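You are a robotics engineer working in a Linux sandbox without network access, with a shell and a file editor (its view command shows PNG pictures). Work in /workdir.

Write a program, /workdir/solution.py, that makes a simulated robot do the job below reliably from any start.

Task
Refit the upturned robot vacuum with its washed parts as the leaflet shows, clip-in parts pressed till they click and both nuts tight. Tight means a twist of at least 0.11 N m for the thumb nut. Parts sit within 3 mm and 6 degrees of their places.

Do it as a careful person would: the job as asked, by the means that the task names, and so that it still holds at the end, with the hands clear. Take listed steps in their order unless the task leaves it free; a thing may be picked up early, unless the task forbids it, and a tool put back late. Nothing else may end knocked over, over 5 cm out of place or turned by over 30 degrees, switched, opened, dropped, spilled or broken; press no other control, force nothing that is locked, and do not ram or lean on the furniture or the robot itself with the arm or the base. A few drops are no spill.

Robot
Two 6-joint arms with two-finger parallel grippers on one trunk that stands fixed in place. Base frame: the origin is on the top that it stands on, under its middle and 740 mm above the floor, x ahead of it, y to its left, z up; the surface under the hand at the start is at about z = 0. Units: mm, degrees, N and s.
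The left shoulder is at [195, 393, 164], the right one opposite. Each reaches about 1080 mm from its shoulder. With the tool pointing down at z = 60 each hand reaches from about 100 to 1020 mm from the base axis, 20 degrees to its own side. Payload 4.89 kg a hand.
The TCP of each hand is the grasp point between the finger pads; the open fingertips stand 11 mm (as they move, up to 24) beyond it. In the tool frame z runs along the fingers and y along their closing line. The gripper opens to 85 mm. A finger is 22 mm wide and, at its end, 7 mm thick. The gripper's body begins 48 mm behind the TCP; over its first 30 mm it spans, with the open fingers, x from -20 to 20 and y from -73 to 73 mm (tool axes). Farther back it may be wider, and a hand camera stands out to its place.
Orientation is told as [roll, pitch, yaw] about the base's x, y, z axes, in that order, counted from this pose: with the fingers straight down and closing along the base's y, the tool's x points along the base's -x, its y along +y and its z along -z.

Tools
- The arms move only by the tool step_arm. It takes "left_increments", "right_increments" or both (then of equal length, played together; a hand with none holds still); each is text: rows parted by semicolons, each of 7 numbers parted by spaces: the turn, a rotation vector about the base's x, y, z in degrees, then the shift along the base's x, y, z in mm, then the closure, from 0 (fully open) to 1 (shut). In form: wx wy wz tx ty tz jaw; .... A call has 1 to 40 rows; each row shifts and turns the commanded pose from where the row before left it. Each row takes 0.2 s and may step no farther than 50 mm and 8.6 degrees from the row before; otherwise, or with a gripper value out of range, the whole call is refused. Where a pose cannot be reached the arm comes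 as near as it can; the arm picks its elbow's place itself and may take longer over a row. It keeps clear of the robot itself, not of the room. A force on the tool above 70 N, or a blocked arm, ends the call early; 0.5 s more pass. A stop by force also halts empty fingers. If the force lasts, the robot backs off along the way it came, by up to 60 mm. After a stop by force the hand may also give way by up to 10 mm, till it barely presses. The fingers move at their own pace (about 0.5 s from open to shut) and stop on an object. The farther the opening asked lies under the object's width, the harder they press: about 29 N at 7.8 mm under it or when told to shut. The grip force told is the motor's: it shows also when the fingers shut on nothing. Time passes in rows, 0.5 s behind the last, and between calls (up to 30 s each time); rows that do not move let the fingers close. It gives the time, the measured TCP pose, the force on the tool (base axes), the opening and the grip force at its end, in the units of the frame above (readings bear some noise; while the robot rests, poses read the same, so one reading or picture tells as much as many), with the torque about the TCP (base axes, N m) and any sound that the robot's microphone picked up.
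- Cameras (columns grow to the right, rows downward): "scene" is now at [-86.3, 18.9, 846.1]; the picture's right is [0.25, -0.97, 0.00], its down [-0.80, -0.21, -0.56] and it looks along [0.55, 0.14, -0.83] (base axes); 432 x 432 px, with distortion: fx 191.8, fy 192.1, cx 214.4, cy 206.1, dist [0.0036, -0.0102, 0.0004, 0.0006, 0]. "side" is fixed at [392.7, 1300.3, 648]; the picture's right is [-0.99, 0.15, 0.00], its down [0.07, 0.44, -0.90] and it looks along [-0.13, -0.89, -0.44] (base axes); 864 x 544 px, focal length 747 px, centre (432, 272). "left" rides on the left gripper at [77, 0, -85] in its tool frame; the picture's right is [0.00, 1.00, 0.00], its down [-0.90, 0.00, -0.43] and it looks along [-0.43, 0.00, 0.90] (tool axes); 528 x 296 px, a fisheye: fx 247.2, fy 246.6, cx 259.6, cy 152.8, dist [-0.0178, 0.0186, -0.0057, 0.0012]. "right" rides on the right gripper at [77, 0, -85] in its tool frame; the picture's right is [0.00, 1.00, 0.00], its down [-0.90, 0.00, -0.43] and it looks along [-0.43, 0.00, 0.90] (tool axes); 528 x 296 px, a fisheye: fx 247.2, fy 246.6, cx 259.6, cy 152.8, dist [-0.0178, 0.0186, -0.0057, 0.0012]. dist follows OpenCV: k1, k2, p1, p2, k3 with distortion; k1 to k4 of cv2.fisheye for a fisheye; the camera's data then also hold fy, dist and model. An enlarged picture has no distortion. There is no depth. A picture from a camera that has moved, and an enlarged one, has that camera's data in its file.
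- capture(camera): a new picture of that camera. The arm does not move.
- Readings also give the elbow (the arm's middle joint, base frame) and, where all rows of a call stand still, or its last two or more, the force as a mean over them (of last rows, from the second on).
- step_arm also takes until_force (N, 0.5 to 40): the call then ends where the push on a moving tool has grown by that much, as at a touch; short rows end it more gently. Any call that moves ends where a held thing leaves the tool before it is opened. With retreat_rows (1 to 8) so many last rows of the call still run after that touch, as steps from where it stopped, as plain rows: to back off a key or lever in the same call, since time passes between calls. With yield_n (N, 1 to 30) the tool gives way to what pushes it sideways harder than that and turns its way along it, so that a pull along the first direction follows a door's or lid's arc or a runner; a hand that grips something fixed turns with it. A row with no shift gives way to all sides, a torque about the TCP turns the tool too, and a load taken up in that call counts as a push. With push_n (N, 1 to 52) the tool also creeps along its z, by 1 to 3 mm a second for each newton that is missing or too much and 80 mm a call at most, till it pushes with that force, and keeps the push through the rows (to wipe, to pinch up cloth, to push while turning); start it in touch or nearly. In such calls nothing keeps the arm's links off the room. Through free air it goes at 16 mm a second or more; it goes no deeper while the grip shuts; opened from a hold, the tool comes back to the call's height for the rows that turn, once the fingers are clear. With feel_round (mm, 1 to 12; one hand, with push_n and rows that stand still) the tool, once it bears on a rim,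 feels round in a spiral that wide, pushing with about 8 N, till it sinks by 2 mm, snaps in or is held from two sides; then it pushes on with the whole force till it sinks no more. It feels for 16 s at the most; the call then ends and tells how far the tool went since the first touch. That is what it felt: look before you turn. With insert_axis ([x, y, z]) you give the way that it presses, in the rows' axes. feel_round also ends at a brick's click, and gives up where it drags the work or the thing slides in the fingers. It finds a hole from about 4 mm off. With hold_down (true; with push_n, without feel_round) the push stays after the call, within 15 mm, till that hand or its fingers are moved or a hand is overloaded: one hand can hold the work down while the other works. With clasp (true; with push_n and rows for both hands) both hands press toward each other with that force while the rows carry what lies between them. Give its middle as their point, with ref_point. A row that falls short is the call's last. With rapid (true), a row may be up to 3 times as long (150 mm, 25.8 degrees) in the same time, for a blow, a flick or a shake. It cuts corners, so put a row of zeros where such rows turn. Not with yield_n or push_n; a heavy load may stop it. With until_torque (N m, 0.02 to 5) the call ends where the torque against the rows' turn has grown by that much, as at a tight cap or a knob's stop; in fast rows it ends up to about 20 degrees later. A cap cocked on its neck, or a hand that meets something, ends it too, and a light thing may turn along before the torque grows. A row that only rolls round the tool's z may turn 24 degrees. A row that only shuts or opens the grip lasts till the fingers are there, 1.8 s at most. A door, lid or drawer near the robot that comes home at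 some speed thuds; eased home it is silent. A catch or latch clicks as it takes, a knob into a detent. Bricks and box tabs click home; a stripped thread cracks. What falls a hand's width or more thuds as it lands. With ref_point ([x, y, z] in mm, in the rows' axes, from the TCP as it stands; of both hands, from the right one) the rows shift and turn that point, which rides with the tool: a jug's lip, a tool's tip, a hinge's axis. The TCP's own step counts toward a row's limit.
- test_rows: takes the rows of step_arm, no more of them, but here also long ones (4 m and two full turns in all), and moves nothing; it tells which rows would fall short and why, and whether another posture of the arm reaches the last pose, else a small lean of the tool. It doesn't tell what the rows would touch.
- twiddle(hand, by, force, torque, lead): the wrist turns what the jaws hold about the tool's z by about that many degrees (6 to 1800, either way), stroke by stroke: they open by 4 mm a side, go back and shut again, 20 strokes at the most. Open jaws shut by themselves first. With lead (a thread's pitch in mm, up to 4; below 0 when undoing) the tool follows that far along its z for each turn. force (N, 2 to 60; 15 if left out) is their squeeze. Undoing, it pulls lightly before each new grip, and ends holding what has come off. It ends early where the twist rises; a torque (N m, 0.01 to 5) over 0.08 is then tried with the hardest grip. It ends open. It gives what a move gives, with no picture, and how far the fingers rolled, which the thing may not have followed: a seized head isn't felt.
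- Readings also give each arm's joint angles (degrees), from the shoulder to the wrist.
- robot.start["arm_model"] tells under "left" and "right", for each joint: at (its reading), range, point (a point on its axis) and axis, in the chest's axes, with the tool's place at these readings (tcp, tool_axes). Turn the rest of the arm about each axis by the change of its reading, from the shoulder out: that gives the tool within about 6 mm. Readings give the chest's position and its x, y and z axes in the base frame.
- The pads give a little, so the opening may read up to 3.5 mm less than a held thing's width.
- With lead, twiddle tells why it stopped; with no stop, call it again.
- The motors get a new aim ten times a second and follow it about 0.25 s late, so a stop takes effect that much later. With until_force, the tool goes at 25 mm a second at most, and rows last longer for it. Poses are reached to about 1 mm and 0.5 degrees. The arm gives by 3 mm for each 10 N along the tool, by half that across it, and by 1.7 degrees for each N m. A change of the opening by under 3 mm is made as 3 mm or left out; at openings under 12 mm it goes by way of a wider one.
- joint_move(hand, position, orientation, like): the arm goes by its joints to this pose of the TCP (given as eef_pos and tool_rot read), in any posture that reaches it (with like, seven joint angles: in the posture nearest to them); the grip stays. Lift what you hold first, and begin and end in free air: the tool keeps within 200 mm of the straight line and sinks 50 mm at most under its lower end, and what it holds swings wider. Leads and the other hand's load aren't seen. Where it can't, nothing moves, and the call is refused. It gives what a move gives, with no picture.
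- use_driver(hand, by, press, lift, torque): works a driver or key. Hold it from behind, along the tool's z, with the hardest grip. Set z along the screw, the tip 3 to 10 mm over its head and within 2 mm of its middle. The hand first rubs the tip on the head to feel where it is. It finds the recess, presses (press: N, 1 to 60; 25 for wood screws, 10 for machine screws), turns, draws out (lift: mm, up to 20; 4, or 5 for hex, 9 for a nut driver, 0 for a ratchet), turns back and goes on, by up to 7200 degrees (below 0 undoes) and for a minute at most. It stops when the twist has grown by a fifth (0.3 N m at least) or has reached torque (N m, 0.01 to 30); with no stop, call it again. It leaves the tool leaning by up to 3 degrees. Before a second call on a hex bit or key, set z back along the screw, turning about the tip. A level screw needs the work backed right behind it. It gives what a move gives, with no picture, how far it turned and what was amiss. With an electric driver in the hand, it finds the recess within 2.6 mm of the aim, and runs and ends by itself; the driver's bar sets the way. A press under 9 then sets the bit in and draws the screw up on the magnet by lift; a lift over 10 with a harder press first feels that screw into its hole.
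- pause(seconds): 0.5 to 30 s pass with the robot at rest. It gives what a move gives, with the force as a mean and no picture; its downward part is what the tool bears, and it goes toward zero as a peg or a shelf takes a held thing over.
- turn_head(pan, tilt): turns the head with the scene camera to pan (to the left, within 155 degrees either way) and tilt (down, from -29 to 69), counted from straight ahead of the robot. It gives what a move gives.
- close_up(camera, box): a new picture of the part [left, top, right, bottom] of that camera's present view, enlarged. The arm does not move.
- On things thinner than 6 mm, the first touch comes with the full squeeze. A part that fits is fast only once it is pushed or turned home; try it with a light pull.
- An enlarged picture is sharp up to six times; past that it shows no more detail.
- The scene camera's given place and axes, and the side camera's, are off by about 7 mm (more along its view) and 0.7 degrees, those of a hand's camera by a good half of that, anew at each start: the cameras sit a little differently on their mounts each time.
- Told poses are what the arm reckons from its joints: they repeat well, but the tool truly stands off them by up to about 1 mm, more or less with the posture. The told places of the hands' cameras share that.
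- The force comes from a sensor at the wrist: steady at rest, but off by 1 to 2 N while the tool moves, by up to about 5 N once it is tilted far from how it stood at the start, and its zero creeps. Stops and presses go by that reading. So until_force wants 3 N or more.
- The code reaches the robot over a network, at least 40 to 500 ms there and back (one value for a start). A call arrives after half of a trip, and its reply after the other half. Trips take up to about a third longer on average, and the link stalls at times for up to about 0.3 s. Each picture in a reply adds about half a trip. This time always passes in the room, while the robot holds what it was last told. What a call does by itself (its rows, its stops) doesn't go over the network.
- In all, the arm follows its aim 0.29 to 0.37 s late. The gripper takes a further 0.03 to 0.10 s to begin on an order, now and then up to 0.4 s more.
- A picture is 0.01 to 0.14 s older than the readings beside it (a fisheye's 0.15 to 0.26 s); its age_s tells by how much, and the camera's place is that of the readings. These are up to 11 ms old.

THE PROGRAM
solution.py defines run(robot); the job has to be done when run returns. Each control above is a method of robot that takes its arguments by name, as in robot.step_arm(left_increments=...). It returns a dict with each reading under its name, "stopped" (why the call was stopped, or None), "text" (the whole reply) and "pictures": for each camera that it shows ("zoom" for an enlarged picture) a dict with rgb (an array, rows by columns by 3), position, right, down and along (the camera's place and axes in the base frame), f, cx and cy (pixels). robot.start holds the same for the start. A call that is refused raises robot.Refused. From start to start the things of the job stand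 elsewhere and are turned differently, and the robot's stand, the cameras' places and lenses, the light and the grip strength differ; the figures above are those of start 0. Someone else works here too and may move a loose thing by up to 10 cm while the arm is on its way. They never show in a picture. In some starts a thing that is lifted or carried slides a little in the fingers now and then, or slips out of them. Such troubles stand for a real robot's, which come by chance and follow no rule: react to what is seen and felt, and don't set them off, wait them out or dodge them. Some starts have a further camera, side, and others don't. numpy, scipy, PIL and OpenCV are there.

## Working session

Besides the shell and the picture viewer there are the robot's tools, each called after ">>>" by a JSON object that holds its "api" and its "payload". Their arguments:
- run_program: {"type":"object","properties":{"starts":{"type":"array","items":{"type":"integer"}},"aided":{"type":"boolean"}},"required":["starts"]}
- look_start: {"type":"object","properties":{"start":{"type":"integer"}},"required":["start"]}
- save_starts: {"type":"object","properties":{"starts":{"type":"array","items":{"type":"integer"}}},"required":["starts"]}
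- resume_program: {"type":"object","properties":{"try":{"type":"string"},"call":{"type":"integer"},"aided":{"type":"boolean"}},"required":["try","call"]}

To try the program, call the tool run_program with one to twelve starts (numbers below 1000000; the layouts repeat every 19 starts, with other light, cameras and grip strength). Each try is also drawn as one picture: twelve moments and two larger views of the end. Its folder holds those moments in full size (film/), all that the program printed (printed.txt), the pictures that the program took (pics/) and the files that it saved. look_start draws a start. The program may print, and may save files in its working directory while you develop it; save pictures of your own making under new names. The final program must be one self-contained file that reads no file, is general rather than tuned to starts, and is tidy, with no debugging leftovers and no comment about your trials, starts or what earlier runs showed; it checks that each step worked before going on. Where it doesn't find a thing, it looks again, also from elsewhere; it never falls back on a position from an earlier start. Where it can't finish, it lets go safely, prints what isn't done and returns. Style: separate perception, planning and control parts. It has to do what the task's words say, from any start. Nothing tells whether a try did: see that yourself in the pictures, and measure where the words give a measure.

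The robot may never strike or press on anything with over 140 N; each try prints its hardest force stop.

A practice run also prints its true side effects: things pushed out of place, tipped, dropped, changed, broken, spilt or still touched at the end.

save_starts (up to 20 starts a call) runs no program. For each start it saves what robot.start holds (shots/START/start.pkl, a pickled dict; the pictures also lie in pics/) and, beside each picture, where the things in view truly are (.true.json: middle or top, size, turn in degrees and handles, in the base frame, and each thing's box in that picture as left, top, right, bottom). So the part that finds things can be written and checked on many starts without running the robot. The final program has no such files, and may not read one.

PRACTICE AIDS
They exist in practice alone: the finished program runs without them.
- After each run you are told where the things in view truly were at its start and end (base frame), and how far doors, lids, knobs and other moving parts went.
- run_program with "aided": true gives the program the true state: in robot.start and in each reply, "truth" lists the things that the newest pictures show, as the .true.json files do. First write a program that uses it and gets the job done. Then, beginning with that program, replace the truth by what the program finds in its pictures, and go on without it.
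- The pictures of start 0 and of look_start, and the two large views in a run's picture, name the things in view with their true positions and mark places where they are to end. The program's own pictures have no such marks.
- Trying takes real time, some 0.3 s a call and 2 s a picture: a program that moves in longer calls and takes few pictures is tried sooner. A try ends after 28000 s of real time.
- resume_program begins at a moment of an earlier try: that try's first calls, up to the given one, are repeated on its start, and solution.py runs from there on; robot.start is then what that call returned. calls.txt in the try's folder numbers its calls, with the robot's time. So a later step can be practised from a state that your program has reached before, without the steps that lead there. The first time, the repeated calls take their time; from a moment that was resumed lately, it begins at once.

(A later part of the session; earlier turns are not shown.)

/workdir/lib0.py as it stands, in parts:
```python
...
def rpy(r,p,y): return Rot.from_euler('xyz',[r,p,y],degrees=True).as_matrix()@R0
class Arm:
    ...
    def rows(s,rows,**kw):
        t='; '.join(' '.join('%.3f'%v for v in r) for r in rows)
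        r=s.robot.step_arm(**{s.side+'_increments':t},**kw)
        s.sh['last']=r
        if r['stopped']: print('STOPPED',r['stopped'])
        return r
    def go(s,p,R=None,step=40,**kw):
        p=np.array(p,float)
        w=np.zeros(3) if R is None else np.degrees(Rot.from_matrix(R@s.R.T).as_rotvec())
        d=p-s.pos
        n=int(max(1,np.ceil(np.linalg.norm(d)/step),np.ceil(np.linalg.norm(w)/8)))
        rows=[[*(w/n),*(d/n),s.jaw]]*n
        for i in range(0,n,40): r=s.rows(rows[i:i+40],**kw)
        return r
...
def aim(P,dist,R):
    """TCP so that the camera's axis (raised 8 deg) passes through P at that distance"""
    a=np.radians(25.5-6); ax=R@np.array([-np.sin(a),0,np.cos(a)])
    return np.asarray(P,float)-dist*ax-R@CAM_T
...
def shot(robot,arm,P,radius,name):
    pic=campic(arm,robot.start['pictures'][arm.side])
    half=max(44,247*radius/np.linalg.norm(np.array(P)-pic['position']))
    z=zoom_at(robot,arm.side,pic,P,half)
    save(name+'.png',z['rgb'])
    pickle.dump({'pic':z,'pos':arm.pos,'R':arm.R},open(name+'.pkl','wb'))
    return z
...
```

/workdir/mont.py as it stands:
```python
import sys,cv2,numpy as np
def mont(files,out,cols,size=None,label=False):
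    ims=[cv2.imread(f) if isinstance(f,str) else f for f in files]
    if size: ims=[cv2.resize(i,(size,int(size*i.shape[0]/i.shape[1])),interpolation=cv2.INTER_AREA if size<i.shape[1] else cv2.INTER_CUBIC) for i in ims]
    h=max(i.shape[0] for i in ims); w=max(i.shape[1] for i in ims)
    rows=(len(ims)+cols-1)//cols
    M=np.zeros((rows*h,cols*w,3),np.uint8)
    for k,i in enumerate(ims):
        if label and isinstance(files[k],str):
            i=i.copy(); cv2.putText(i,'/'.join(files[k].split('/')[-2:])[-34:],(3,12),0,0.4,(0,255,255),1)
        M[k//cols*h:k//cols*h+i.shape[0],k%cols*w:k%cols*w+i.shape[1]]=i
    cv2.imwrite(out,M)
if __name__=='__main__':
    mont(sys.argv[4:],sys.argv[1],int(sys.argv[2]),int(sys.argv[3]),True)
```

```bash
cd /workdir; cat runs/007_start0/printed.txt | cut -c1-420
```

```text
((180, 430), (200, 435), (210, 390), (205, 490), (180, 530), (215, 533), (238, 435), (265, 400), (262, 490), (238, 535), (282, 527))
L 90 -45 ['B2:133', 'B2:110', 'B2:115', 'B3:69', 'ok', 'ok', 'B2:65', 'B2:49', 'ok', 'ok', 'ok']
L 90 -30 ['B2:121', 'B2:97', 'B2:107', 'B2:31', 'B2:9', 'ok', 'B2:54', 'B2:38', 'ok', 'ok', 'ok']
L 90 -15 ['B2:104', 'B2:81', 'B2:90', 'B2:50', 'B2:50', 'B2:18', 'B2:34', 'B2:23', 'ok', 'B3:3', 'ok']
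L 90 15 ['B2:57', 'B2:39', 'B2:15', 'B2:51', 'B2:74', 'B2:40', 'B3:53', 'B3:25', 'B3:48', 'B2:7', 'B3:32']
L 90 30 ['B2:56', 'B2:48', 'B2:6', 'B2:69', 'B2:98', 'B2:72', 'B3:61', 'B3:13', 'B2:4', 'B2:31', 'B3:69']
L 90 45 ['B2:47', 'B2:40', 'B3:44', 'B2:82', 'B2:123', 'B2:94', 'B3:54', 'ok', 'B2:16', 'B2:57', 'B2:18']
L -90 -45 ['B2:133', 'B2:110', 'B2:115', 'joint 6 at2:13', 'joint 6 at2:48', 'joint 6 at2:9', 'B2:65', 'B2:49', 'ok', 'ok', 'ok']
L -90 -30 ['B2:121', 'B2:95', 'B2:106', 'B2:14', 'joint 6 at2:37', 'ok', 'B2:53', 'B2:38', 'ok', 'ok', 'ok']
L -90 -15 ['B2:103', 'B2:79', 'B2:90', 'B2:34', 'joint 6 at2:30', 'B3:9', 'B2:34', 'B2:23', 'ok', 'ok', 'ok']
L -90 15 ['B2:50', 'B2:35', 'B2:15', 'B2:41', 'B2:64', 'B2:37', 'B3:51', 'B3:25', 'B3:47', 'B3:60', 'B3:31']
L -90 30 ['B2:56', 'B2:46', 'B2:6', 'B2:68', 'B2:98', 'B2:71', 'B3:61', 'B3:12', 'B3:71', 'B2:30', 'B3:67']
L -90 45 ['B2:47', 'B2:39', 'B3:42', 'B2:82', 'B2:121', 'B2:93', 'B3:53', 'ok', 'B2:15', 'B2:55', 'B2:16']
((205, 274), (205, 340), (205, 374), (205, 440), (228, 400), (244, 444), (240, 236), (240, 300))
L 0 0 ['B2:9', 'B2:44', 'B2:44', 'B2:54', 'B2:22', 'B2:14', 'ok', 'B3:67']
L 0 15 ['B3:6', 'B3:74', 'B2:8', 'B2:22', 'ok', 'ok', 'ok', 'ok']
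L 0 30 ['ok', 'ok', 'ok', 'ok', 'ok', 'ok', 'ok', 'ok']
L 0 45 ['ok', 'ok', 'ok', 'ok', 'ok', 'ok', 'ok', 'ok']
L 180 0 ['joint 6 at1:6', 'B2:24', 'B2:34', 'B2:54', 'B2:22', 'B2:14', 'joint 6 at1:14', 'joint 6 at2:157']
L 180 15 ['joint 6 at1:6', 'B3:44', 'B2:7', 'B2:21', 'ok', 'ok', 'joint 6 at1:13', 'joint 6 at1:3']
L 180 30 ['joint 6 at1:7', 'ok', 'ok', 'ok', 'ok', 'ok', 'joint 6 at1:13', 'joint 6 at1:3']
L 180 45 ['joint 6 at1:7', 'ok', 'ok', 'ok', 'ok', 'ok', 'joint 6 at1:12', 'joint 6 at1:4']
time: 47.8
left_eef_pos: [-49.3, 312.6, 500.3]
left_tool_rot: [0.0, -0.2, -75.1]
left_wrist_force: [-0.5, 0.8, -0.4]
left_wrist_torque: [-0.11, -0.08, 0.0]
left_grip_width: 85.3
left_grip_force: 0.0
left_joint angles: [74.6, -45.3, 0.0, 90.0, 44.9, 90.0, -0.5]
left_elbow: [-27.0, 708.8, 463.0]
right_eef_pos: [449.8, -249.9, 299.8]
right_tool_rot: [0.0, 0.0, 0.0]
right_wrist_force: [-0.2, -0.1, 0.3]
right_wrist_torque: [0.03, -0.02, 0.0]
right_grip_width: 85.3
right_grip_force: 0.1
right_joint angles: [5.2, -11.8, 0.0, 107.4, 95.6, 90.0, 5.2]
right_elbow: [-27.0, -421.1, 579.9]
left joints allow a turn about the tool's z of: [170.0, -170.0]
chest position: [0.1, 0.1, 164.0]
chest axes: [[1.0, 0.0, 0.0], [0.0, 1.0, 0.0], [0.0, 0.0, 1.0]]
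head pan, tilt: [14.4, 55.6]
R 90 0 ['O2:61', 'O2:28', 'B3:31', 'joint 3 at2:13', 'joint 3 at2:63', 'joint 3 at2:70', 'ok', 'ok', 'joint 3 at2:34', 'joint 3 at2:82', 'joint 3 at2:81']
R 90 15 ['O2:57', 'O2:28', 'B3:31', 'B3:36', 'O2:80', 'ok', 'ok', 'ok', 'ok', 'ok', 'joint 3 at2:4']
R 90 30 ['O2:52', 'O2:27', 'B3:36', 'B3:42', 'O2:87', 'ok', 'ok', 'ok', 'ok', 'ok', 'ok']
R -90 0 ['O2:61', 'O2:28', 'B3:31', 'joint 3 at2:13', 'joint 3 at2:63', 'joint 3 at2:69', 'ok', 'ok', 'joint 3 at2:33', 'joint 3 at2:82', 'joint 3 at2:81']
R -90 15 ['O2:57', 'O2:30', 'B3:32', 'B3:37', 'O2:83', 'ok', 'ok', 'ok', 'ok', 'ok', 'joint 3 at2:4']
R -90 30 ['O2:52', 'O2:27', 'B3:38', 'B3:44', 'O2:87', 'ok', 'ok', 'ok', 'ok', 'ok', 'ok']
R 0 0 ['ok', 'ok', 'O3:69', 'O2:6', 'O3:34', 'ok', 'ok', 'ok']
R 0 15 ['ok', 'ok', 'ok', 'ok', 'ok', 'ok', 'ok', 'ok']
R 0 30 ['ok', 'ok', 'ok', 'ok', 'ok', 'joint 3 at2:20', 'ok', 'ok']
R 180 0 ['ok', 'ok', 'ok', 'ok', 'ok', 'ok', 'ok', 'ok']
R 180 15 ['ok', 'ok', 'ok', 'ok', 'ok', 'ok', 'ok', 'ok']
R 180 30 ['ok', 'ok', 'ok', 'ok', 'ok', 'joint 3 at2:23', 'ok', 'ok']
```

```bash
cd /workdir; cat >> lib0.py <<'E'
def settle(arm): 
    arm.sh['last']=arm.robot.pause(seconds=0.6)
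E
cat > ex6.py <<'E'
def run(robot):
    sh={'last':robot.start}
    L=Arm(robot,'left',sh); Rr=Arm(robot,'right',sh)
    M=robot.start['arm_model']
    V=np.array([360,100,70.])
    def tilt(p,yaw): return rpy(0,p,yaw)
    RP={'castor':([311,-226,30],20),'disc':([316,-150,25],34),'pad':([227,-175,10],34),'foam':([407,-146,29],42),'pleat':([401,-231,29],42),'cup':([485,-176,31],62),'lid':([478,-290,15],65)}
    LP={'drive':([224,373,30],52),'batt':([282,527,28],48),'cover':([224,531,12],54),'nut':([310,368,10],34),'brush':([384,348,11],40),'roll':([365,478,18],80),'guard':([474,461,11],92)}
    def vac(arm,views,tag):
        for i,(p,yaw,d,off) in enumerate(views):
            R=tilt(p,yaw); P=V+off
            arm.go(aim(P,d,R),R); settle(arm)
            shot(robot,arm,P,105,'%s%02d'%(tag,i))
    O=np.zeros(3)
    Rr.go([450,0,300])
    vac(Rr,[(20,0,270,O),(0,0,270,O),(0,45,270,O),(0,90,270,O),(20,90,270,O),(0,140,270,O),(0,70,330,O),(0,-45,270,O),(0,-90,270,O),(20,-90,270,O),(-20,-90,300,O),(-20,0,270,O),(10,0,230,[40,60,0]),(10,0,230,[40,-60,0]),(10,0,230,[-60,0,0])],'vr')
    Rr.go([400,-200,300],rpy(0,0,0))
    for i,(p,yaw,d) in enumerate([(15,0,330),(-15,0,330),(-15,-90,330),(-10,90,330)]):
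        R=tilt(p,yaw); Rr.go(aim([375,-210,20],d,R),R); settle(Rr)
        for k,(Q,r) in RP.items(): shot(robot,Rr,Q,r,'%s%d'%(k,i))
    Rr.go([400,-350,300],rpy(0,0,0))
    L.go([400,600,330]); L.go([450,250,300])
    vac(L,[(20,0,270,O),(0,0,270,O),(0,45,270,O),(0,90,270,O),(20,90,270,O),(0,-45,270,O),(0,-90,270,O),(20,-90,270,O),(0,-140,270,O),(-20,0,270,O)],'vl')
    L.go([400,450,330],rpy(0,0,0))
    for i,(p,yaw,d) in enumerate([(25,0,330),(-10,90,330),(-10,-90,330),(-10,-140,330)]):
        R=tilt(p,yaw); L.go(aim([350,440,20],d,R),R); settle(L)
        for k,(Q,r) in LP.items(): shot(robot,L,Q,r,'%s%d'%(k,i))
E
cat lib0.py ex6.py > solution.py
```

```text
(no output)
```

>>> {"api": "run_program", "payload": {"starts": [0]}}

```text
start 0: the program ran to its end; ended at 156 s after 153 calls; force stops 0; side effects: none; picture: runs/008_start0/film.png
truly, at the start (base frame, mm): robot vacuum middle [360.0, 100.0, 46.0], turned -90.0 degrees; battery pack middle [282.0, 527.0, 28.0], turned -99.0 degrees; orange roller middle [392.0, 474.0, 18.0], turned -99.0 degrees; green roller middle [337.0, 483.0, 18.0], turned -99.0 degrees; side brush middle [468.0, 335.0, 11.0], turned -99.0 degrees; side brush middle [384.0, 348.0, 11.0], turned -99.0 degrees; dust cup middle [485.0, -176.0, 31.0], turned -94.0 degrees; foam filter middle [407.0, -146.0, 29.0], turned -94.0 degrees; pleated filter middle [401.0, -231.0, 29.0], turned -94.0 degrees; mop pad middle [227.0, -175.0, 10.0], turned -94.0 degrees; mop pad middle [222.0, -265.0, 10.0], turned -94.0 degrees; battery cover middle [224.0, 531.0, 12.0], turned -99.0 degrees; drive module middle [234.0, 438.0, 30.0], turned -99.0 degrees; drive module middle [224.0, 373.0, 30.0], turned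 -99.0 degrees; castor middle [311.0, -226.0, 24.0], turned -94.0 degrees; roller guard middle [474.0, 461.0, 11.0], turned -99.0 degrees
truly, at the end (base frame, mm): robot vacuum middle [360.0, 100.0, 46.0], turned -90.0 degrees; battery pack middle [282.0, 527.0, 28.0], turned -99.0 degrees; orange roller middle [392.0, 474.0, 18.0], turned -99.0 degrees; green roller middle [337.0, 483.0, 18.0], turned -99.0 degrees; side brush middle [468.0, 335.0, 11.0], turned -99.0 degrees; side brush middle [384.0, 348.0, 11.0], turned -99.0 degrees; dust cup middle [485.0, -176.0, 31.0], turned -94.0 degrees; foam filter middle [407.0, -146.0, 29.0], turned -94.0 degrees; pleated filter middle [401.0, -231.0, 29.0], turned -94.0 degrees; mop pad middle [227.0, -175.0, 10.0], turned -94.0 degrees; mop pad middle [222.0, -265.0, 10.0], turned -94.0 degrees; battery cover middle [224.0, 531.0, 12.0], turned -99.0 degrees; drive module middle [234.0, 438.0, 30.0], turned -99.0 degrees; drive module middle [224.0, 373.0, 30.0], turned -99.0 degrees; castor middle [311.0, -226.0, 24.0], turned -94.0 degrees; roller guard middle [474.0, 461.0, 11.0], turned -99.0 degrees
```

```bash
mkdir -p /workdir/src; cd /workdir; cat > geo.py <<'E'
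import numpy as np, cv2, pickle
from scipy.spatial.transform import Rotation as Rot
from scipy.optimize import least_squares
X,Y,Z=np.eye(3)
def unit(v): return v/np.maximum(np.linalg.norm(v,axis=-1,keepdims=True),1e-12)
def rotv(w): return Rot.from_rotvec(np.radians(w)).as_matrix()
class View:
    def __init__(s,pic,mount=np.zeros(6)):
        s.pic=pic; s.rgb=pic['rgb']; s.M0=np.array([pic['right'],pic['down'],pic['along']]); u,_,vt=np.linalg.svd(s.M0); s.M0=u@vt; s.C0=np.array(pic['position'])
        s.img=cv2.GaussianBlur(np.log(s.rgb.astype(np.float32)+20),(0,0),0.7)
        s.set(mount)
    def set(s,m,w=np.zeros(3)):
        s.C=s.C0+s.M0.T@m[:3]+w; s.M=rotv(m[3:6])@s.M0
    def project(s,P):
        d=(P-s.C)@s.M.T
        return d[:,:2]/d[:,2:]*s.pic['f']+[s.pic['cx']-.5,s.pic['cy']-.5]
    def ground(s,uv,z):
        d=np.array([(uv[0]+.5-s.pic['cx'])/s.pic['f'],(uv[1]+.5-s.pic['cy'])/s.pic['f'],1])@s.M
        return s.C+d*(z-s.C[2])/d[2]
class Shape:
    def __init__(s): s.rows=[]; s.boxes=[]; s.drums=[]; s.balls=[]; s.sides=[]
    def line(s,a,b,n1,n2,r=0,n=12):
        t=np.linspace(.08,.92,n)[:,None]; a=np.array(a,float); b=np.array(b,float); o=np.ones((n,1))
        s.rows.append(np.hstack([a+t*(b-a),o*unit(b-a),o*n1,o*n2,o*r]))
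    def pocket(s,x,y,z,sx,sy,n=12):
        for k in (1,-1):
            s.line([x+k*sx/2,y-sy/2,z],[x+k*sx/2,y+sy/2,z],Z,-k*X,0,n)
            s.line([x-sx/2,y+k*sy/2,z],[x+sx/2,y+k*sy/2,z],Z,-k*Y,0,n)
        return s
    def box(s,x,y,z0,sx,sy,z1,r=0,bottom=True):
        c=np.array([x,y,(z0+z1)/2]); h=np.array([sx,sy,z1-z0])/2; s.boxes.append((c,h)); E=np.eye(3); g=h-r
        for i in range(3):
            j,k=(i+1)%3,(i+2)%3
            for a in (1,-1):
                for b in (1,-1):
                    if not bottom and (a*E[j]+b*E[k])[2]<0: continue
                    m=c+a*g[j]*E[j]+b*g[k]*E[k]; s.line(m-g[i]*E[i],m+g[i]*E[i],a*E[j],b*E[k],r)
        return s
    def ring(s,c,ax,R,up=1,out=1,n=36):
        u=unit(np.cross(ax,[.3,.5,.8])); v=np.cross(ax,u); t=np.linspace(0,2*np.pi,n,endpoint=False)[:,None]; d=np.cos(t)*u+np.sin(t)*v; o=np.ones((n,1))
        s.rows.append(np.hstack([c+R*d,np.cross(ax,d),o*ax*up,d*out,o*0])); return s
    def drum(s,c,ax,R,a,b,ends=(1,1)):
        c=np.array(c,float); s.drums.append((c,ax,R,a,b))
        if ends[0]: s.ring(c+a*ax,ax,R,-1)
        if ends[1]: s.ring(c+b*ax,ax,R,1)
        return s
    def ball(s,c,R): s.balls.append((np.array(c,float),R)); return s
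    def hides(s,P,eye,eps=.35):
        d=eye-P; hid=np.zeros(len(P),bool)
        with np.errstate(all='ignore'):
            for c,h in s.boxes:
                a=(c-h+eps-P)/d; b=(c+h-eps-P)/d
                lo=np.minimum(a,b).max(1); hi=np.maximum(a,b).min(1); hid|=(hi>lo)&(hi>0)&(lo<1)
            for c,ax,R,a,b in s.drums:
                p=P-c; pz=p@ax; dz=d@ax; p=p-np.outer(pz,ax); e=d-np.outer(dz,ax)
                A=(e*e).sum(1); B=(p*e).sum(1); D=B*B-A*((p*p).sum(1)-(R-eps)**2); q=np.sqrt(D)
                t1=(a+eps-pz)/dz; t2=(b-eps-pz)/dz
                lo=np.maximum((-B-q)/A,np.minimum(t1,t2)); hi=np.minimum((-B+q)/A,np.maximum(t1,t2)); hid|=(D>0)&(hi>lo)&(hi>0)&(lo<1)
            for c,R in s.balls:
                p=P-c; A=(d*d).sum(1); B=(p*d).sum(1); D=B*B-A*((p*p).sum(1)-(R-eps)**2); hid|=(D>0)&(-B+np.sqrt(D)>0)
        return hid
    def outline(s,eye):
        E=np.vstack(s.rows); Q,T,n1,n2,r=E[:,:3],E[:,3:6],E[:,6:9],E[:,9:12],E[:,12:]
        v=unit(eye-Q); f1=(v*n1).sum(1); f2=(v*n2).sum(1); mid=unit(n1+n2)
        n=unit(np.cross(T,v)); n*=np.sign((n*mid).sum(1))[:,None]
        P=[Q+r*np.where(((f1>0)&(f2>0))[:,None],mid,n)]; Ts=[T]; vis=[np.maximum(f1,f2)>.1]
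        t=np.linspace(.1,.9,12)[:,None]
        for c,ax,R,a,b in s.drums:
            e=eye-c; e=e-(e@ax)*ax; D=np.linalg.norm(e); e/=D; k=min(R/D,1)
            for g in (1,-1):
                P.append(c+R*(k*e+g*np.sqrt(1-k*k)*np.cross(ax,e))+(a+t*(b-a))*ax); Ts.append(np.tile(ax,(12,1))); vis.append(np.full(12,k<1))
        for c,R in s.balls:
            e=eye-c; D=np.linalg.norm(e); e/=D; k=R/D; u=unit(np.cross(e,[.3,.5,.1])); w=np.cross(e,u); a=np.linspace(0,2*np.pi,36,endpoint=False)[:,None]; d=np.cos(a)*u+np.sin(a)*w
            P.append(c+R*(k*e+np.sqrt(1-k*k)*d)); Ts.append(np.cross(e,d)); vis.append(np.ones(36,bool))
        P=np.vstack(P)
        return P,np.vstack(Ts),np.concatenate(vis)
def place(shape,R,p,view,vis=False):
    eye=R.T@(view.C-p); P,T,ok=shape.outline(eye)
    if vis: ok&=~shape.hides(P,eye)
    return P@R.T+p,T@R.T,ok
def search(view,uv,tan,reach):
    nrm=tan[:,::-1]*[1,-1]; s=np.arange(-np.ceil(reach)-1,np.ceil(reach)+1.1,.5)
    prof=0
    for t in (-3,-1.5,0,1.5,3):
        g=(uv[:,None]+nrm[:,None]*s[None,:,None]+t*tan[:,None]).astype(np.float32)
        prof=prof+cv2.remap(view.img,g[...,0],g[...,1],cv2.INTER_LINEAR,borderMode=cv2.BORDER_REPLICATE)/5
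    d=np.linalg.norm(prof[:,2:]-prof[:,:-2],axis=2); s=s[1:-1]
    peak=(d[:,1:-1]>=d[:,2:])&(d[:,1:-1]>d[:,:-2])
    sc=np.where(peak,np.sqrt(d[:,1:-1])*np.exp(-.5*(s[1:-1]/(reach*.6))**2),0); k=sc.argmax(1)+1; i=np.arange(len(k))
    a,b,c=d[i,k-1],d[i,k],d[i,k+1]; off=s[k]+.25*(a-c)/np.minimum(a-2*b+c,-1e-6)
    return uv+nrm*off[:,None],nrm,np.where(sc.max(1)>0,b,0)
def fit(build,x0,views,reaches,prior=None,verbose=True):
    """build(x,i,view)->(shape,R,p); may set the view's camera"""
    x=np.array(x0,float)
    for reach in reaches:
        data=[]
        for i,v in enumerate(views):
            sh,R,p=build(x,i,v); P,T,ok=place(sh,R,p,v,True); uv=v.project(P); tan=unit(v.project(P+.1*T)-uv)
            ok&=(uv>4).all(1)&(uv<523).all(1)
            sc=v.pic['f']/np.median((P-v.C)@v.M[2])
            q,n,st=search(v,uv[ok],tan[ok],max(2,reach*sc)); data.append((ok,q,n,np.clip((st-.01)/.04,0,1)/sc))
        def res(x):
            o=[]
            for i,(v,(ok,q,n,w)) in enumerate(zip(views,data)):
                sh,R,p=build(x,i,v); P,_,_=place(sh,R,p,v); o.append(((v.project(P[ok])-q)*n).sum(1)*w)
            if prior is not None: o.append(prior(x))
            return np.concatenate(o)
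        for it in range(3):
            r=res(x)
            if it==0: J=np.array([(res(x+1e-3*e)-r)/1e-3 for e in np.eye(len(x))]).T
            w=1/(1+(r/max(.12,reach*.2))**2)
            if prior is not None: w[-len(prior(x)):]=1
            x=x-np.linalg.solve(J.T@(J*w[:,None])+1e-3*np.eye(len(x)),J.T@(w*r))
        r=res(x)
        if verbose: print(reach,'med',np.median(abs(r)).round(3),'p80',np.percentile(abs(r),80).round(3))
    return x
def draw(build,x,views,out,cols=3,size=0):
    from mont import mont
    ims=[]
    for i,v in views:
        sh,R,p=build(x,i,v); P,T,ok=place(sh,R,p,v,True); im=np.ascontiguousarray((255*(v.rgb[...,::-1]/255.)**.7).astype(np.uint8))
        for u in v.project(P[ok]): cv2.circle(im,tuple(int(a*16) for a in u),16,(255,0,255),-1,cv2.LINE_AA,4)
        ims.append(im)
    mont(ims,out,cols,size)
def load(f): return View(pickle.load(open(f,'rb'))['pic'])
E
cat > fitvac.py <<'E'
from geo import *
import glob,functools
np.set_printoptions(precision=2,suppress=True,linewidth=160)
D=dict(top=68,led=3,dx=-94,dsx=56,dsy=117,dix=46,diy=106,gx=0,gsx=94,gsy=155,rx=21,rsx=30,rsy=130,bx=80,bsx=50,bsy=86,bix=38,biy=72,wx=0,wy=113,wsx=78,wsy=36,mx=-79,my=99,ms=11,cx=129,cs=11)
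K=list(D)
@functools.lru_cache(8)
def vac(t):
    d=type('o',(),dict(zip(K,t))); s=Shape(); z=d.top; l=z-d.led
    s.pocket(d.dx,0,z,d.dsx,d.dsy).pocket(d.dx,0,l,d.dix,d.diy).pocket(0,0,z,d.gsx,d.gsy).pocket(d.bx,0,z,d.bsx,d.bsy).pocket(d.bx,0,l,d.bix,d.biy).pocket(d.cx,0,z,d.cs,d.cs,5)
    for k in (1,-1): s.pocket(k*d.rx+d.gx,0,l,d.rsx,d.rsy).pocket(d.wx,k*d.wy,z,d.wsx,d.wsy).pocket(d.mx,k*d.my,z,d.ms,d.ms,5)
    return s
fs=sorted(glob.glob('runs/008_start0/vr*.pkl'))+sorted(glob.glob('runs/008_start0/vl*.pkl')); views=[load(f) for f in fs]; side=[int('vl' in f) for f in fs]
if __name__=='__main__':
    def b1(x,i,v):
        v.set(x[6*side[i]:6*side[i]+6]); return vac(tuple(D.values())),rotv([0,0,x[15]]),np.array([360,100,0])+x[12:15]
    x=fit(b1,np.zeros(16),views,[8,8,5,4,3,2],lambda x:.02*x); print(x)
    def b2(x,i,v):
        v.set(x[6*side[i]:6*side[i]+6]); return vac(tuple(x[16:])),rotv([0,0,x[15]]),np.array([360,100,0])+x[12:15]*[1,1,0]
    D['top']+=x[14]
    x=fit(b2,np.r_[x,list(D.values())],views,[2,1.5,1,1],lambda x:.002*x[:16]); print(x[:16]); print({k:round(float(a),2) for k,a in zip(K,x[16:])})
    pickle.dump(x,open('vac.pkl','wb'))
    draw(b2,x,[(i,views[i]) for i in (0,4,10,12,16,20)],'/tmp/a.png')
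E
time python3 fitvac.py
```

```text
8 med 0.724 p80 1.692
8 med 0.471 p80 1.05
5 med 0.403 p80 0.835
4 med 0.386 p80 0.781
3 med 0.367 p80 0.744
2 med 0.341 p80 0.708
[-4.42 -1.3   2.75 -0.33 -0.33 -0.02  2.15  1.04 -1.69  0.4  -0.31 -0.17 -0.04  0.35 -1.76 -0.1 ]
2 med 0.202 p80 0.449
1.5 med 0.184 p80 0.418
1 med 0.169 p80 0.409
1 med 0.165 p80 0.409
[-4.67 -1.21  5.   -0.38 -0.39  0.08  1.16  0.52  1.05  0.44 -0.51 -0.14  0.04  0.35 -1.67 -0.02]
{'top': 67.06, 'led': 3.99, 'dx': -93.44, 'dsx': 55.44, 'dsy': 115.28, 'dix': 45.26, 'diy': 105.13, 'gx': 0.36, 'gsx': 92.67, 'gsy': 153.19, 'rx': 20.97, 'rsx': 30.05, 'rsy': 129.06, 'bx': 78.24, 'bsx': 49.17, 'bsy': 85.47, 'bix': 37.24, 'biy': 71.26, 'wx': 0.37, 'wy': 111.79, 'wsx': 77.31, 'wsy': 35.26, 'mx': -78.47, 'my': 96.82, 'ms': 10.94, 'cx': 127.05, 'cs': 10.92}
real	0m4.106s
user	0m4.333s
sys	0m0.268s
```

View /tmp/a.png

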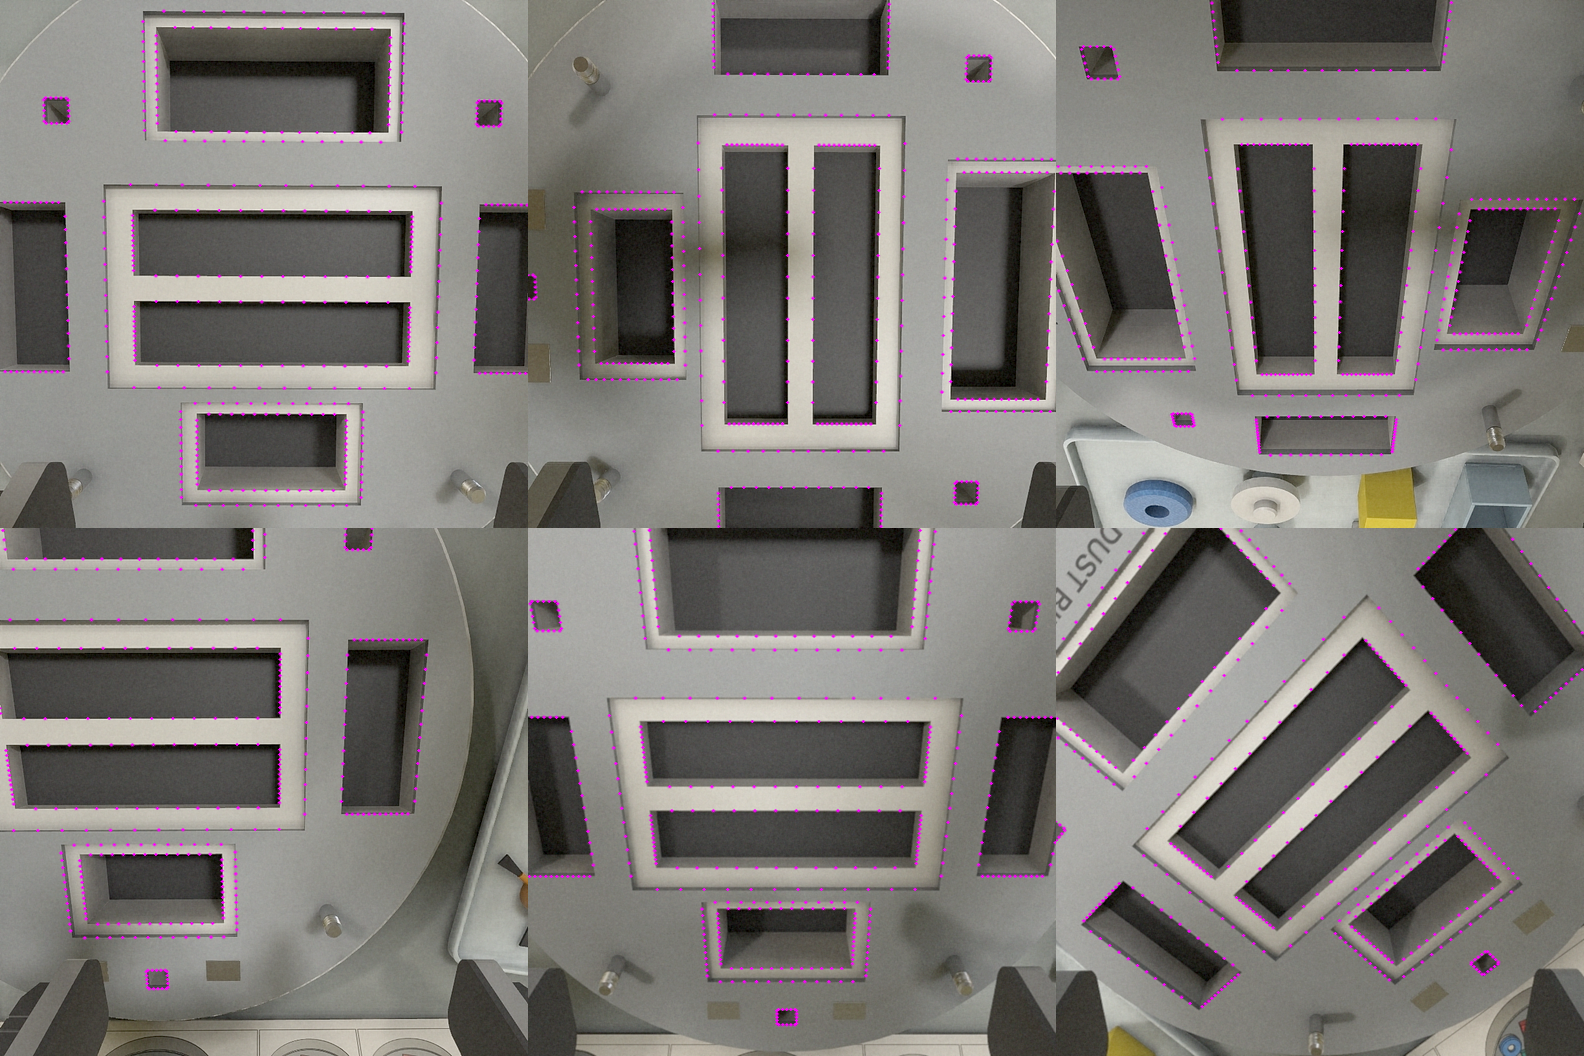

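```bash
cd /workdir; python3 - <<'E'
s=open('geo.py').read()
s=s.replace("s.img=cv2.GaussianBlur(np.log(s.rgb.astype(np.float32)+20),(0,0),0.7)","s.img=cv2.GaussianBlur(s.rgb.astype(np.float32),(0,0),0.7)")
s=s.replace("    sc=np.where(peak,np.sqrt(d[:,1:-1])*","    rel=d/(prof[:,1:-1].mean(2)+25)\n    sc=np.where(peak,np.sqrt(rel[:,1:-1])*")
s=s.replace("np.where(sc.max(1)>0,b,0)","np.where(sc.max(1)>0,rel[i,k],0)")
open('geo.py','w').write(s)
E
cat > fitvac2.py <<'E'
from fitvac import *
x0=pickle.load(open('vac.pkl','rb')); n=len(views); nd=len(K)
def b(x,i,v):
    e=x[16+nd+6*i:16+nd+6*i+6]; m=x[6*side[i]:6*side[i]+6].copy(); m[3:]+=e[3:]
    v.set(m,e[:3]); return vac(tuple(x[16:16+nd])),rotv([0,0,x[15]]),np.array([360,100,0])+x[12:15]*[1,1,0]
pw=np.tile([.3,.3,.3,2,2,2],n)
x=fit(b,np.r_[x0,np.zeros(6*n)],views,[1.5,1,.8],lambda x:np.r_[.002*x[:16],pw*x[16+nd:],10*x[16+K.index('gx')]]); print(x[:16]); print({k:round(float(a),2) for k,a in zip(K,x[16:])})
for i in range(n): print(fs[i][-8:],x[16+nd+6*i:16+nd+6*i+6])
pickle.dump(x,open('vac2.pkl','wb'))
E
time python3 fitvac2.py
```

```text
1.5 med 0.047 p80 0.102
1 med 0.039 p80 0.108
0.8 med 0.037 p80 0.104
[-4.38 -1.71  5.73 -0.34 -0.32  0.16  1.06  0.87  2.06  0.35 -0.49 -0.05  0.21  0.1  -1.62  0.04]
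{'top': 66.43, 'led': 3.94, 'dx': -93.67, 'dsx': 55.35, 'dsy': 115.22, 'dix': 45.28, 'diy': 105.09, 'gx': 0.03, 'gsx': 93.21, 'gsy': 153.09, 'rx': 20.94, 'rsx': 30.11, 'rsy': 129.01, 'bx': 77.8, 'bsx': 49.36, 'bsy': 85.39, 'bix': 37.28, 'biy': 71.22, 'wx': 0.05, 'wy': 111.68, 'wsx': 77.28, 'wsy': 35.36, 'mx': -78.72, 'my': 96.69, 'ms': 11.03, 'cx': 126.69, 'cs': 11.01}
vr00.pkl [ 0.29  0.07 -0.07 -0.02  0.05 -0.02]
vr01.pkl [ 0.18  0.09 -0.19 -0.05  0.05  0.02]
vr02.pkl [ 0.06 -0.12  0.1  -0.06 -0.01 -0.01]
vr03.pkl [ 0.14 -0.28  0.07 -0.06 -0.09 -0.04]
vr04.pkl [ 0.08 -0.15  0.   -0.01 -0.04 -0.01]
vr05.pkl [ 0.51 -0.46  0.17  0.04 -0.11 -0.03]
vr06.pkl [ 0.15  0.09 -0.02 -0.07 -0.05 -0.02]
vr07.pkl [0.11 0.11 0.01 0.05 0.04 0.03]
vr08.pkl [ 0.33 -0.33 -0.02  0.06  0.06  0.03]
vr09.pkl [ 0.16 -0.31 -0.1   0.11  0.06 -0.01]
vr10.pkl [ 0.46  0.19 -0.34  0.08 -0.02  0.03]
vr11.pkl [-0.11 -0.03 -0.09 -0.04 -0.    0.02]
vr12.pkl [ 0.   -0.41  0.13 -0.01  0.02 -0.  ]
vr13.pkl [ 0.23 -0.38  0.06 -0.03 -0.02 -0.01]
vr14.pkl [ 0.1  -0.02 -0.07  0.01  0.06  0.01]
vl00.pkl [-0.4   0.38  0.01 -0.05  0.04 -0.01]
vl01.pkl [-0.27  0.19 -0.11 -0.01  0.01 -0.01]
vl02.pkl [-0.19  0.15  0.04 -0.01 -0.01 -0.01]
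vl03.pkl [-0.29  0.56  0.27  0.01 -0.02 -0.  ]
vl04.pkl [-0.27 -0.02 -0.31 -0.01 -0.04  0.01]
vl05.pkl [-0.39  0.24 -0.12 -0.    0.03  0.02]
vl06.pkl [-0.32  0.1  -0.06  0.05  0.01  0.02]
vl07.pkl [-0.51  0.07  0.42  0.01  0.02 -0.03]
vl08.pkl [-0.53  0.19  0.03  0.04 -0.01 -0.01]
vl09.pkl [ 0.47  0.05  0.18 -0.02 -0.02  0.02]
real	0m4.672s
user	0m5.064s
sys	0m0.188s
```

```bash
cd /workdir; cat >> fitvac2.py <<'E'
# fixed, rounded geometry -> camera mounts
D2=dict(top=66,led=4,dx=-94,dsx=55.5,dsy=115.5,dix=45.4,diy=105.4,gx=0,gsx=93.5,gsy=153.5,rx=21,rsx=30.2,rsy=129.4,bx=78,bsx=49.5,bsy=85.5,bix=37.4,biy=71.4,wx=0,wy=112,wsx=77.5,wsy=35.5,mx=-79,my=97,ms=11.05,cx=127,cs=11.05)
def b3(x,i,v):
    e=x[16+6*i:16+6*i+6]; m=x[6*side[i]:6*side[i]+6].copy(); m[3:]+=e[3:]
    v.set(m,e[:3]); return vac(tuple(D2.values())),rotv([0,0,x[15]]),np.array([360,100,0])+x[12:15]
x[14]=0
x=fit(b3,np.r_[x[:16],np.zeros(6*n)],views,[1.5,1,.8],lambda x:np.r_[.002*x[:16],pw*x[16:]]); print(x[:16])
pickle.dump(x[:12].reshape(2,6),open('mount0.pkl','wb'))
E
python3 fitvac2.py | tail -2
cat > fitparts.py <<'E'
from geo import *
import glob,sys
np.set_printoptions(precision=2,suppress=True,linewidth=160)
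MO=pickle.load(open('mount0.pkl','rb'))
O=[0,0,0]
def guard(d):
    s=Shape()
    for k in (1,-1): s.box(k*(d.sx-d.w)/2,0,0,d.w,d.sy,d.h,d.r,False).box(0,k*(d.sy-d.w)/2,0,d.sx,d.w,d.h,d.r,False)
    return s
def roll(d):
    s=Shape()
    for k in (1,-1): s.drum([k*d.o,0,d.z],Y,d.R,-d.L,d.L).drum([k*d.o,0,d.z],Y,d.r,-d.l,d.l)
    return s
M={
'batt':(1,(282,527,-9),dict(sx=36,sy=70,h=38,r=.8,hx=6,hy=28,H=48),lambda d:Shape().box(0,0,0,d.sx,d.sy,d.h,d.r).box(0,0,d.h-2,d.hx,d.hy,d.H,d.r,False)),
'cover':(1,(224,531,-9),dict(sx=48,sy=84,h=16,r=.8),lambda d:Shape().box(0,0,0,d.sx,d.sy,d.h,d.r)),
'drive':(1,(224,373,-9),dict(sx=76,sy=34,h=30,r=.8,R=26,z=26,w=8,hr=17,hw=9),lambda d:Shape().box(0,0,0,d.sx,d.sy,d.h,d.r).drum([0,0,d.z],Y,d.R,-d.w,d.w).drum([0,0,d.z],Y,d.hr,-d.hw,d.hw)),
'guard':(1,(474,461,-9),dict(sx=92,sy=152,w=8,h=14,r=.8),guard),
'roll':(1,(364.5,478.5,-9),dict(o=27.8,z=14,R=14,L=60,r=9,l=64),roll),
'nut':(1,(312,342,-9),dict(R=12,h=12,r=4),lambda d:Shape().drum(O,Z,d.R,0,d.h).ring(d.h*Z,Z,d.r,1,-1)),
'brush':(1,(376,349,-9),dict(R=12,h=14,r=4.3),lambda d:Shape().drum(O,Z,d.R,0,d.h).ring(d.h*Z,Z,d.r,1,-1)),
'castor':(0,(311,-226,-4),dict(R=14,a=15,b=29,r=11,z=29),lambda d:Shape().drum(O,Z,d.R,d.a,d.b).ball(d.z*Z,d.r)),
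'disc':(0,(317,-146,-4),dict(R=27,a=15,b=22,r=9,c=30,q=7.5,e=31.5),lambda d:Shape().drum(O,Z,d.R,d.a,d.b).drum(O,Z,d.r,d.b,d.c).ring(d.e*Z,Z,d.q)),
'pad':(0,(227,-175,-4),dict(R=27,a=2,b=10,q=25,h=12,r=9),lambda d:Shape().drum(O,Z,d.R,d.a,d.b).drum(O,Z,d.q,d.b,d.h,(0,1)).ring(d.h*Z,Z,d.r,1,-1)),
'foam':(0,(407,-146,-4),dict(sx=36,sy=44,h=49,r=.8),lambda d:Shape().box(0,0,0,d.sx,d.sy,d.h,d.r)),
'pleat':(0,(401,-231,-4),dict(sx=36,sy=44,h=49,r=.8),lambda d:Shape().box(0,0,0,d.sx,d.sy,d.h,d.r)),
'cup':(0,(485,-176,-4),dict(sx=44,sy=104,h=40,r=.6,ix=39,iy=99,fx=39,fy=6,H=54),lambda d:Shape().box(0,0,0,d.sx,d.sy,d.h,d.r).pocket(0,0,d.h,d.ix,d.iy).box(0,0,d.h-5,d.fx,d.fy,d.H,d.r,False)),
'lid':(0,(477,-295,-4),dict(sx=54,sy=114,h=20,r=.6),lambda d:Shape().box(0,0,0,d.sx,d.sy,d.h,d.r)),
}
for name in sys.argv[1:]:
    side,(px,py,yaw),D,mk=M[name]; K=list(D); nd=len(K)
    views=[load(f) for f in sorted(glob.glob('runs/008_start0/%s?.pkl'%name))]; n=len(views); d0=np.array(list(D.values()),float)
    def b(x,i,v):
        v.set(MO[side],x[4+nd+3*i:7+nd+3*i]); return mk(type('o',(),dict(zip(K,x[4:])))),rotv([0,0,yaw+x[3]]),np.array([px,py,4])+x[:3]
    x=np.r_[np.zeros(4),d0,np.zeros(3*n)]
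    x=fit(b,x,views,[5,4,3,2],lambda x:np.r_[.02*x[:4],2*x[2],3*(x[4:4+nd]-d0),2*x[4+nd:]],False)
    x=fit(b,x,views,[2,1.5,1.5,1,.7,.7],lambda x:np.r_[.02*x[:4],.3*x[2],.05*(x[4:4+nd]-d0),.5*x[4+nd:]],False)
    print(name,x[:4]+[px,py,4,yaw],{k:round(float(a),2) for k,a in zip(K,x[4:])},abs(x[4+nd:]).max().round(2))
    draw(b,x,list(enumerate(views)),'/tmp/f_%s.png'%name,4,400)
E
python3 fitparts.py batt cover drive guard roll nut brush castor disc pad foam pleat cup lid; python3 mont.py /tmp/a.png 1 0 /tmp/f_{drive,castor,disc,pad}.png
```

```text
0.8 med 0.038 p80 0.106
[-4.39 -1.62  4.91 -0.34 -0.32  0.16  1.08  0.97  1.22  0.35 -0.49 -0.05  0.23  0.1   0.52  0.04]
batt [282.46 527.35   4.38  -9.09] {'sx': 36.13, 'sy': 70.26, 'h': 34.68, 'r': 0.99, 'hx': 5.9, 'hy': 27.89, 'H': 47.29} 0.23
cover [224.46 531.54   3.46  -9.07] {'sx': 47.0, 'sy': 83.94, 'h': 16.45, 'r': -0.18} 0.37
drive [224.16 373.08   4.57  -9.1 ] {'sx': 76.02, 'sy': 34.06, 'h': 26.37, 'r': 0.71, 'R': 26.32, 'z': 24.69, 'w': 7.04, 'hr': 16.05, 'hw': 8.99} 0.3
guard [475.16 460.79   3.97  -9.11] {'sx': 92.24, 'sy': 152.05, 'w': 7.79, 'h': 12.94, 'r': 1.08} 0.29
roll [365.72 478.48   3.98  -9.08] {'o': 27.59, 'z': 13.44, 'R': 14.26, 'L': 58.23, 'r': 8.02, 'l': 64.21} 0.24
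nut [309.6  342.08   4.47  -9.  ] {'R': 11.89, 'h': 11.79, 'r': 4.51} 0.79
brush [378.04 349.52   3.67  -9.01] {'R': 13.0, 'h': 14.6, 'r': 4.67} 0.2
castor [ 311.8  -225.13    4.01   -4.  ] {'R': 13.99, 'a': 16.39, 'b': 27.41, 'r': 10.9, 'z': 29.47} 0.33
disc [ 316.7  -145.22    4.21   -4.01] {'R': 25.99, 'a': 17.25, 'b': 25.26, 'r': 9.01, 'c': 31.74, 'q': 9.01, 'e': 31.74} 0.36
pad [ 227.74 -174.82    3.93   -4.  ] {'R': 26.97, 'a': 0.21, 'b': 9.18, 'q': 23.97, 'h': 12.25, 'r': 9.72} 0.49
foam [ 406.92 -145.72    5.34   -3.61] {'sx': 35.91, 'sy': 43.66, 'h': 47.14, 'r': 0.04} 0.42
pleat [ 401.57 -230.71    5.27   -3.57] {'sx': 35.85, 'sy': 43.72, 'h': 47.19, 'r': 0.23} 0.66
cup [ 485.31 -175.64    5.47   -3.61] {'sx': 43.63, 'sy': 103.95, 'h': 35.14, 'r': 0.36, 'ix': 38.37, 'iy': 98.46, 'fx': 37.79, 'fy': 5.65, 'H': 52.08} 0.65Traceback (most recent call last):
  File "/workdir/fitparts.py", line 37, in <module>
    x=fit(b,x,views,[2,1.5,1.5,1,.7,.7],lambda x:np.r_[.02*x[:4],.3*x[2],.05*(x[4:4+nd]-d0),.5*x[4+nd:]],False)
  File "/workdir/geo.py", line 102, in fit
    q,n,st=search(v,uv[ok],tan[ok],max(2,reach*sc)); data.append((ok,q,n,np.clip((st-.01)/.04,0,1)/sc))
           ~~~~~~^^^^^^^^^^^^^^^^^^^^^^^^^^^^^^^^^^
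  File "/workdir/geo.py", line 86, in search
    prof=prof+cv2.remap(view.img,g[...,0],g[...,1],cv2.INTER_LINEAR,borderMode=cv2.BORDER_REPLICATE)/5
              ~~~~~~~~~^^^^^^^^^^^^^^^^^^^^^^^^^^^^^^^^^^^^^^^^^^^^^^^^^^^^^^^^^^^^^^^^^^^^^^^^^^^^^
cv2.error: OpenCV(4.12.0) /io/opencv/modules/imgproc/src/imgwarp.cpp:1703: error: (-215:Assertion failed) !_map1.empty() in function 'remap'
```

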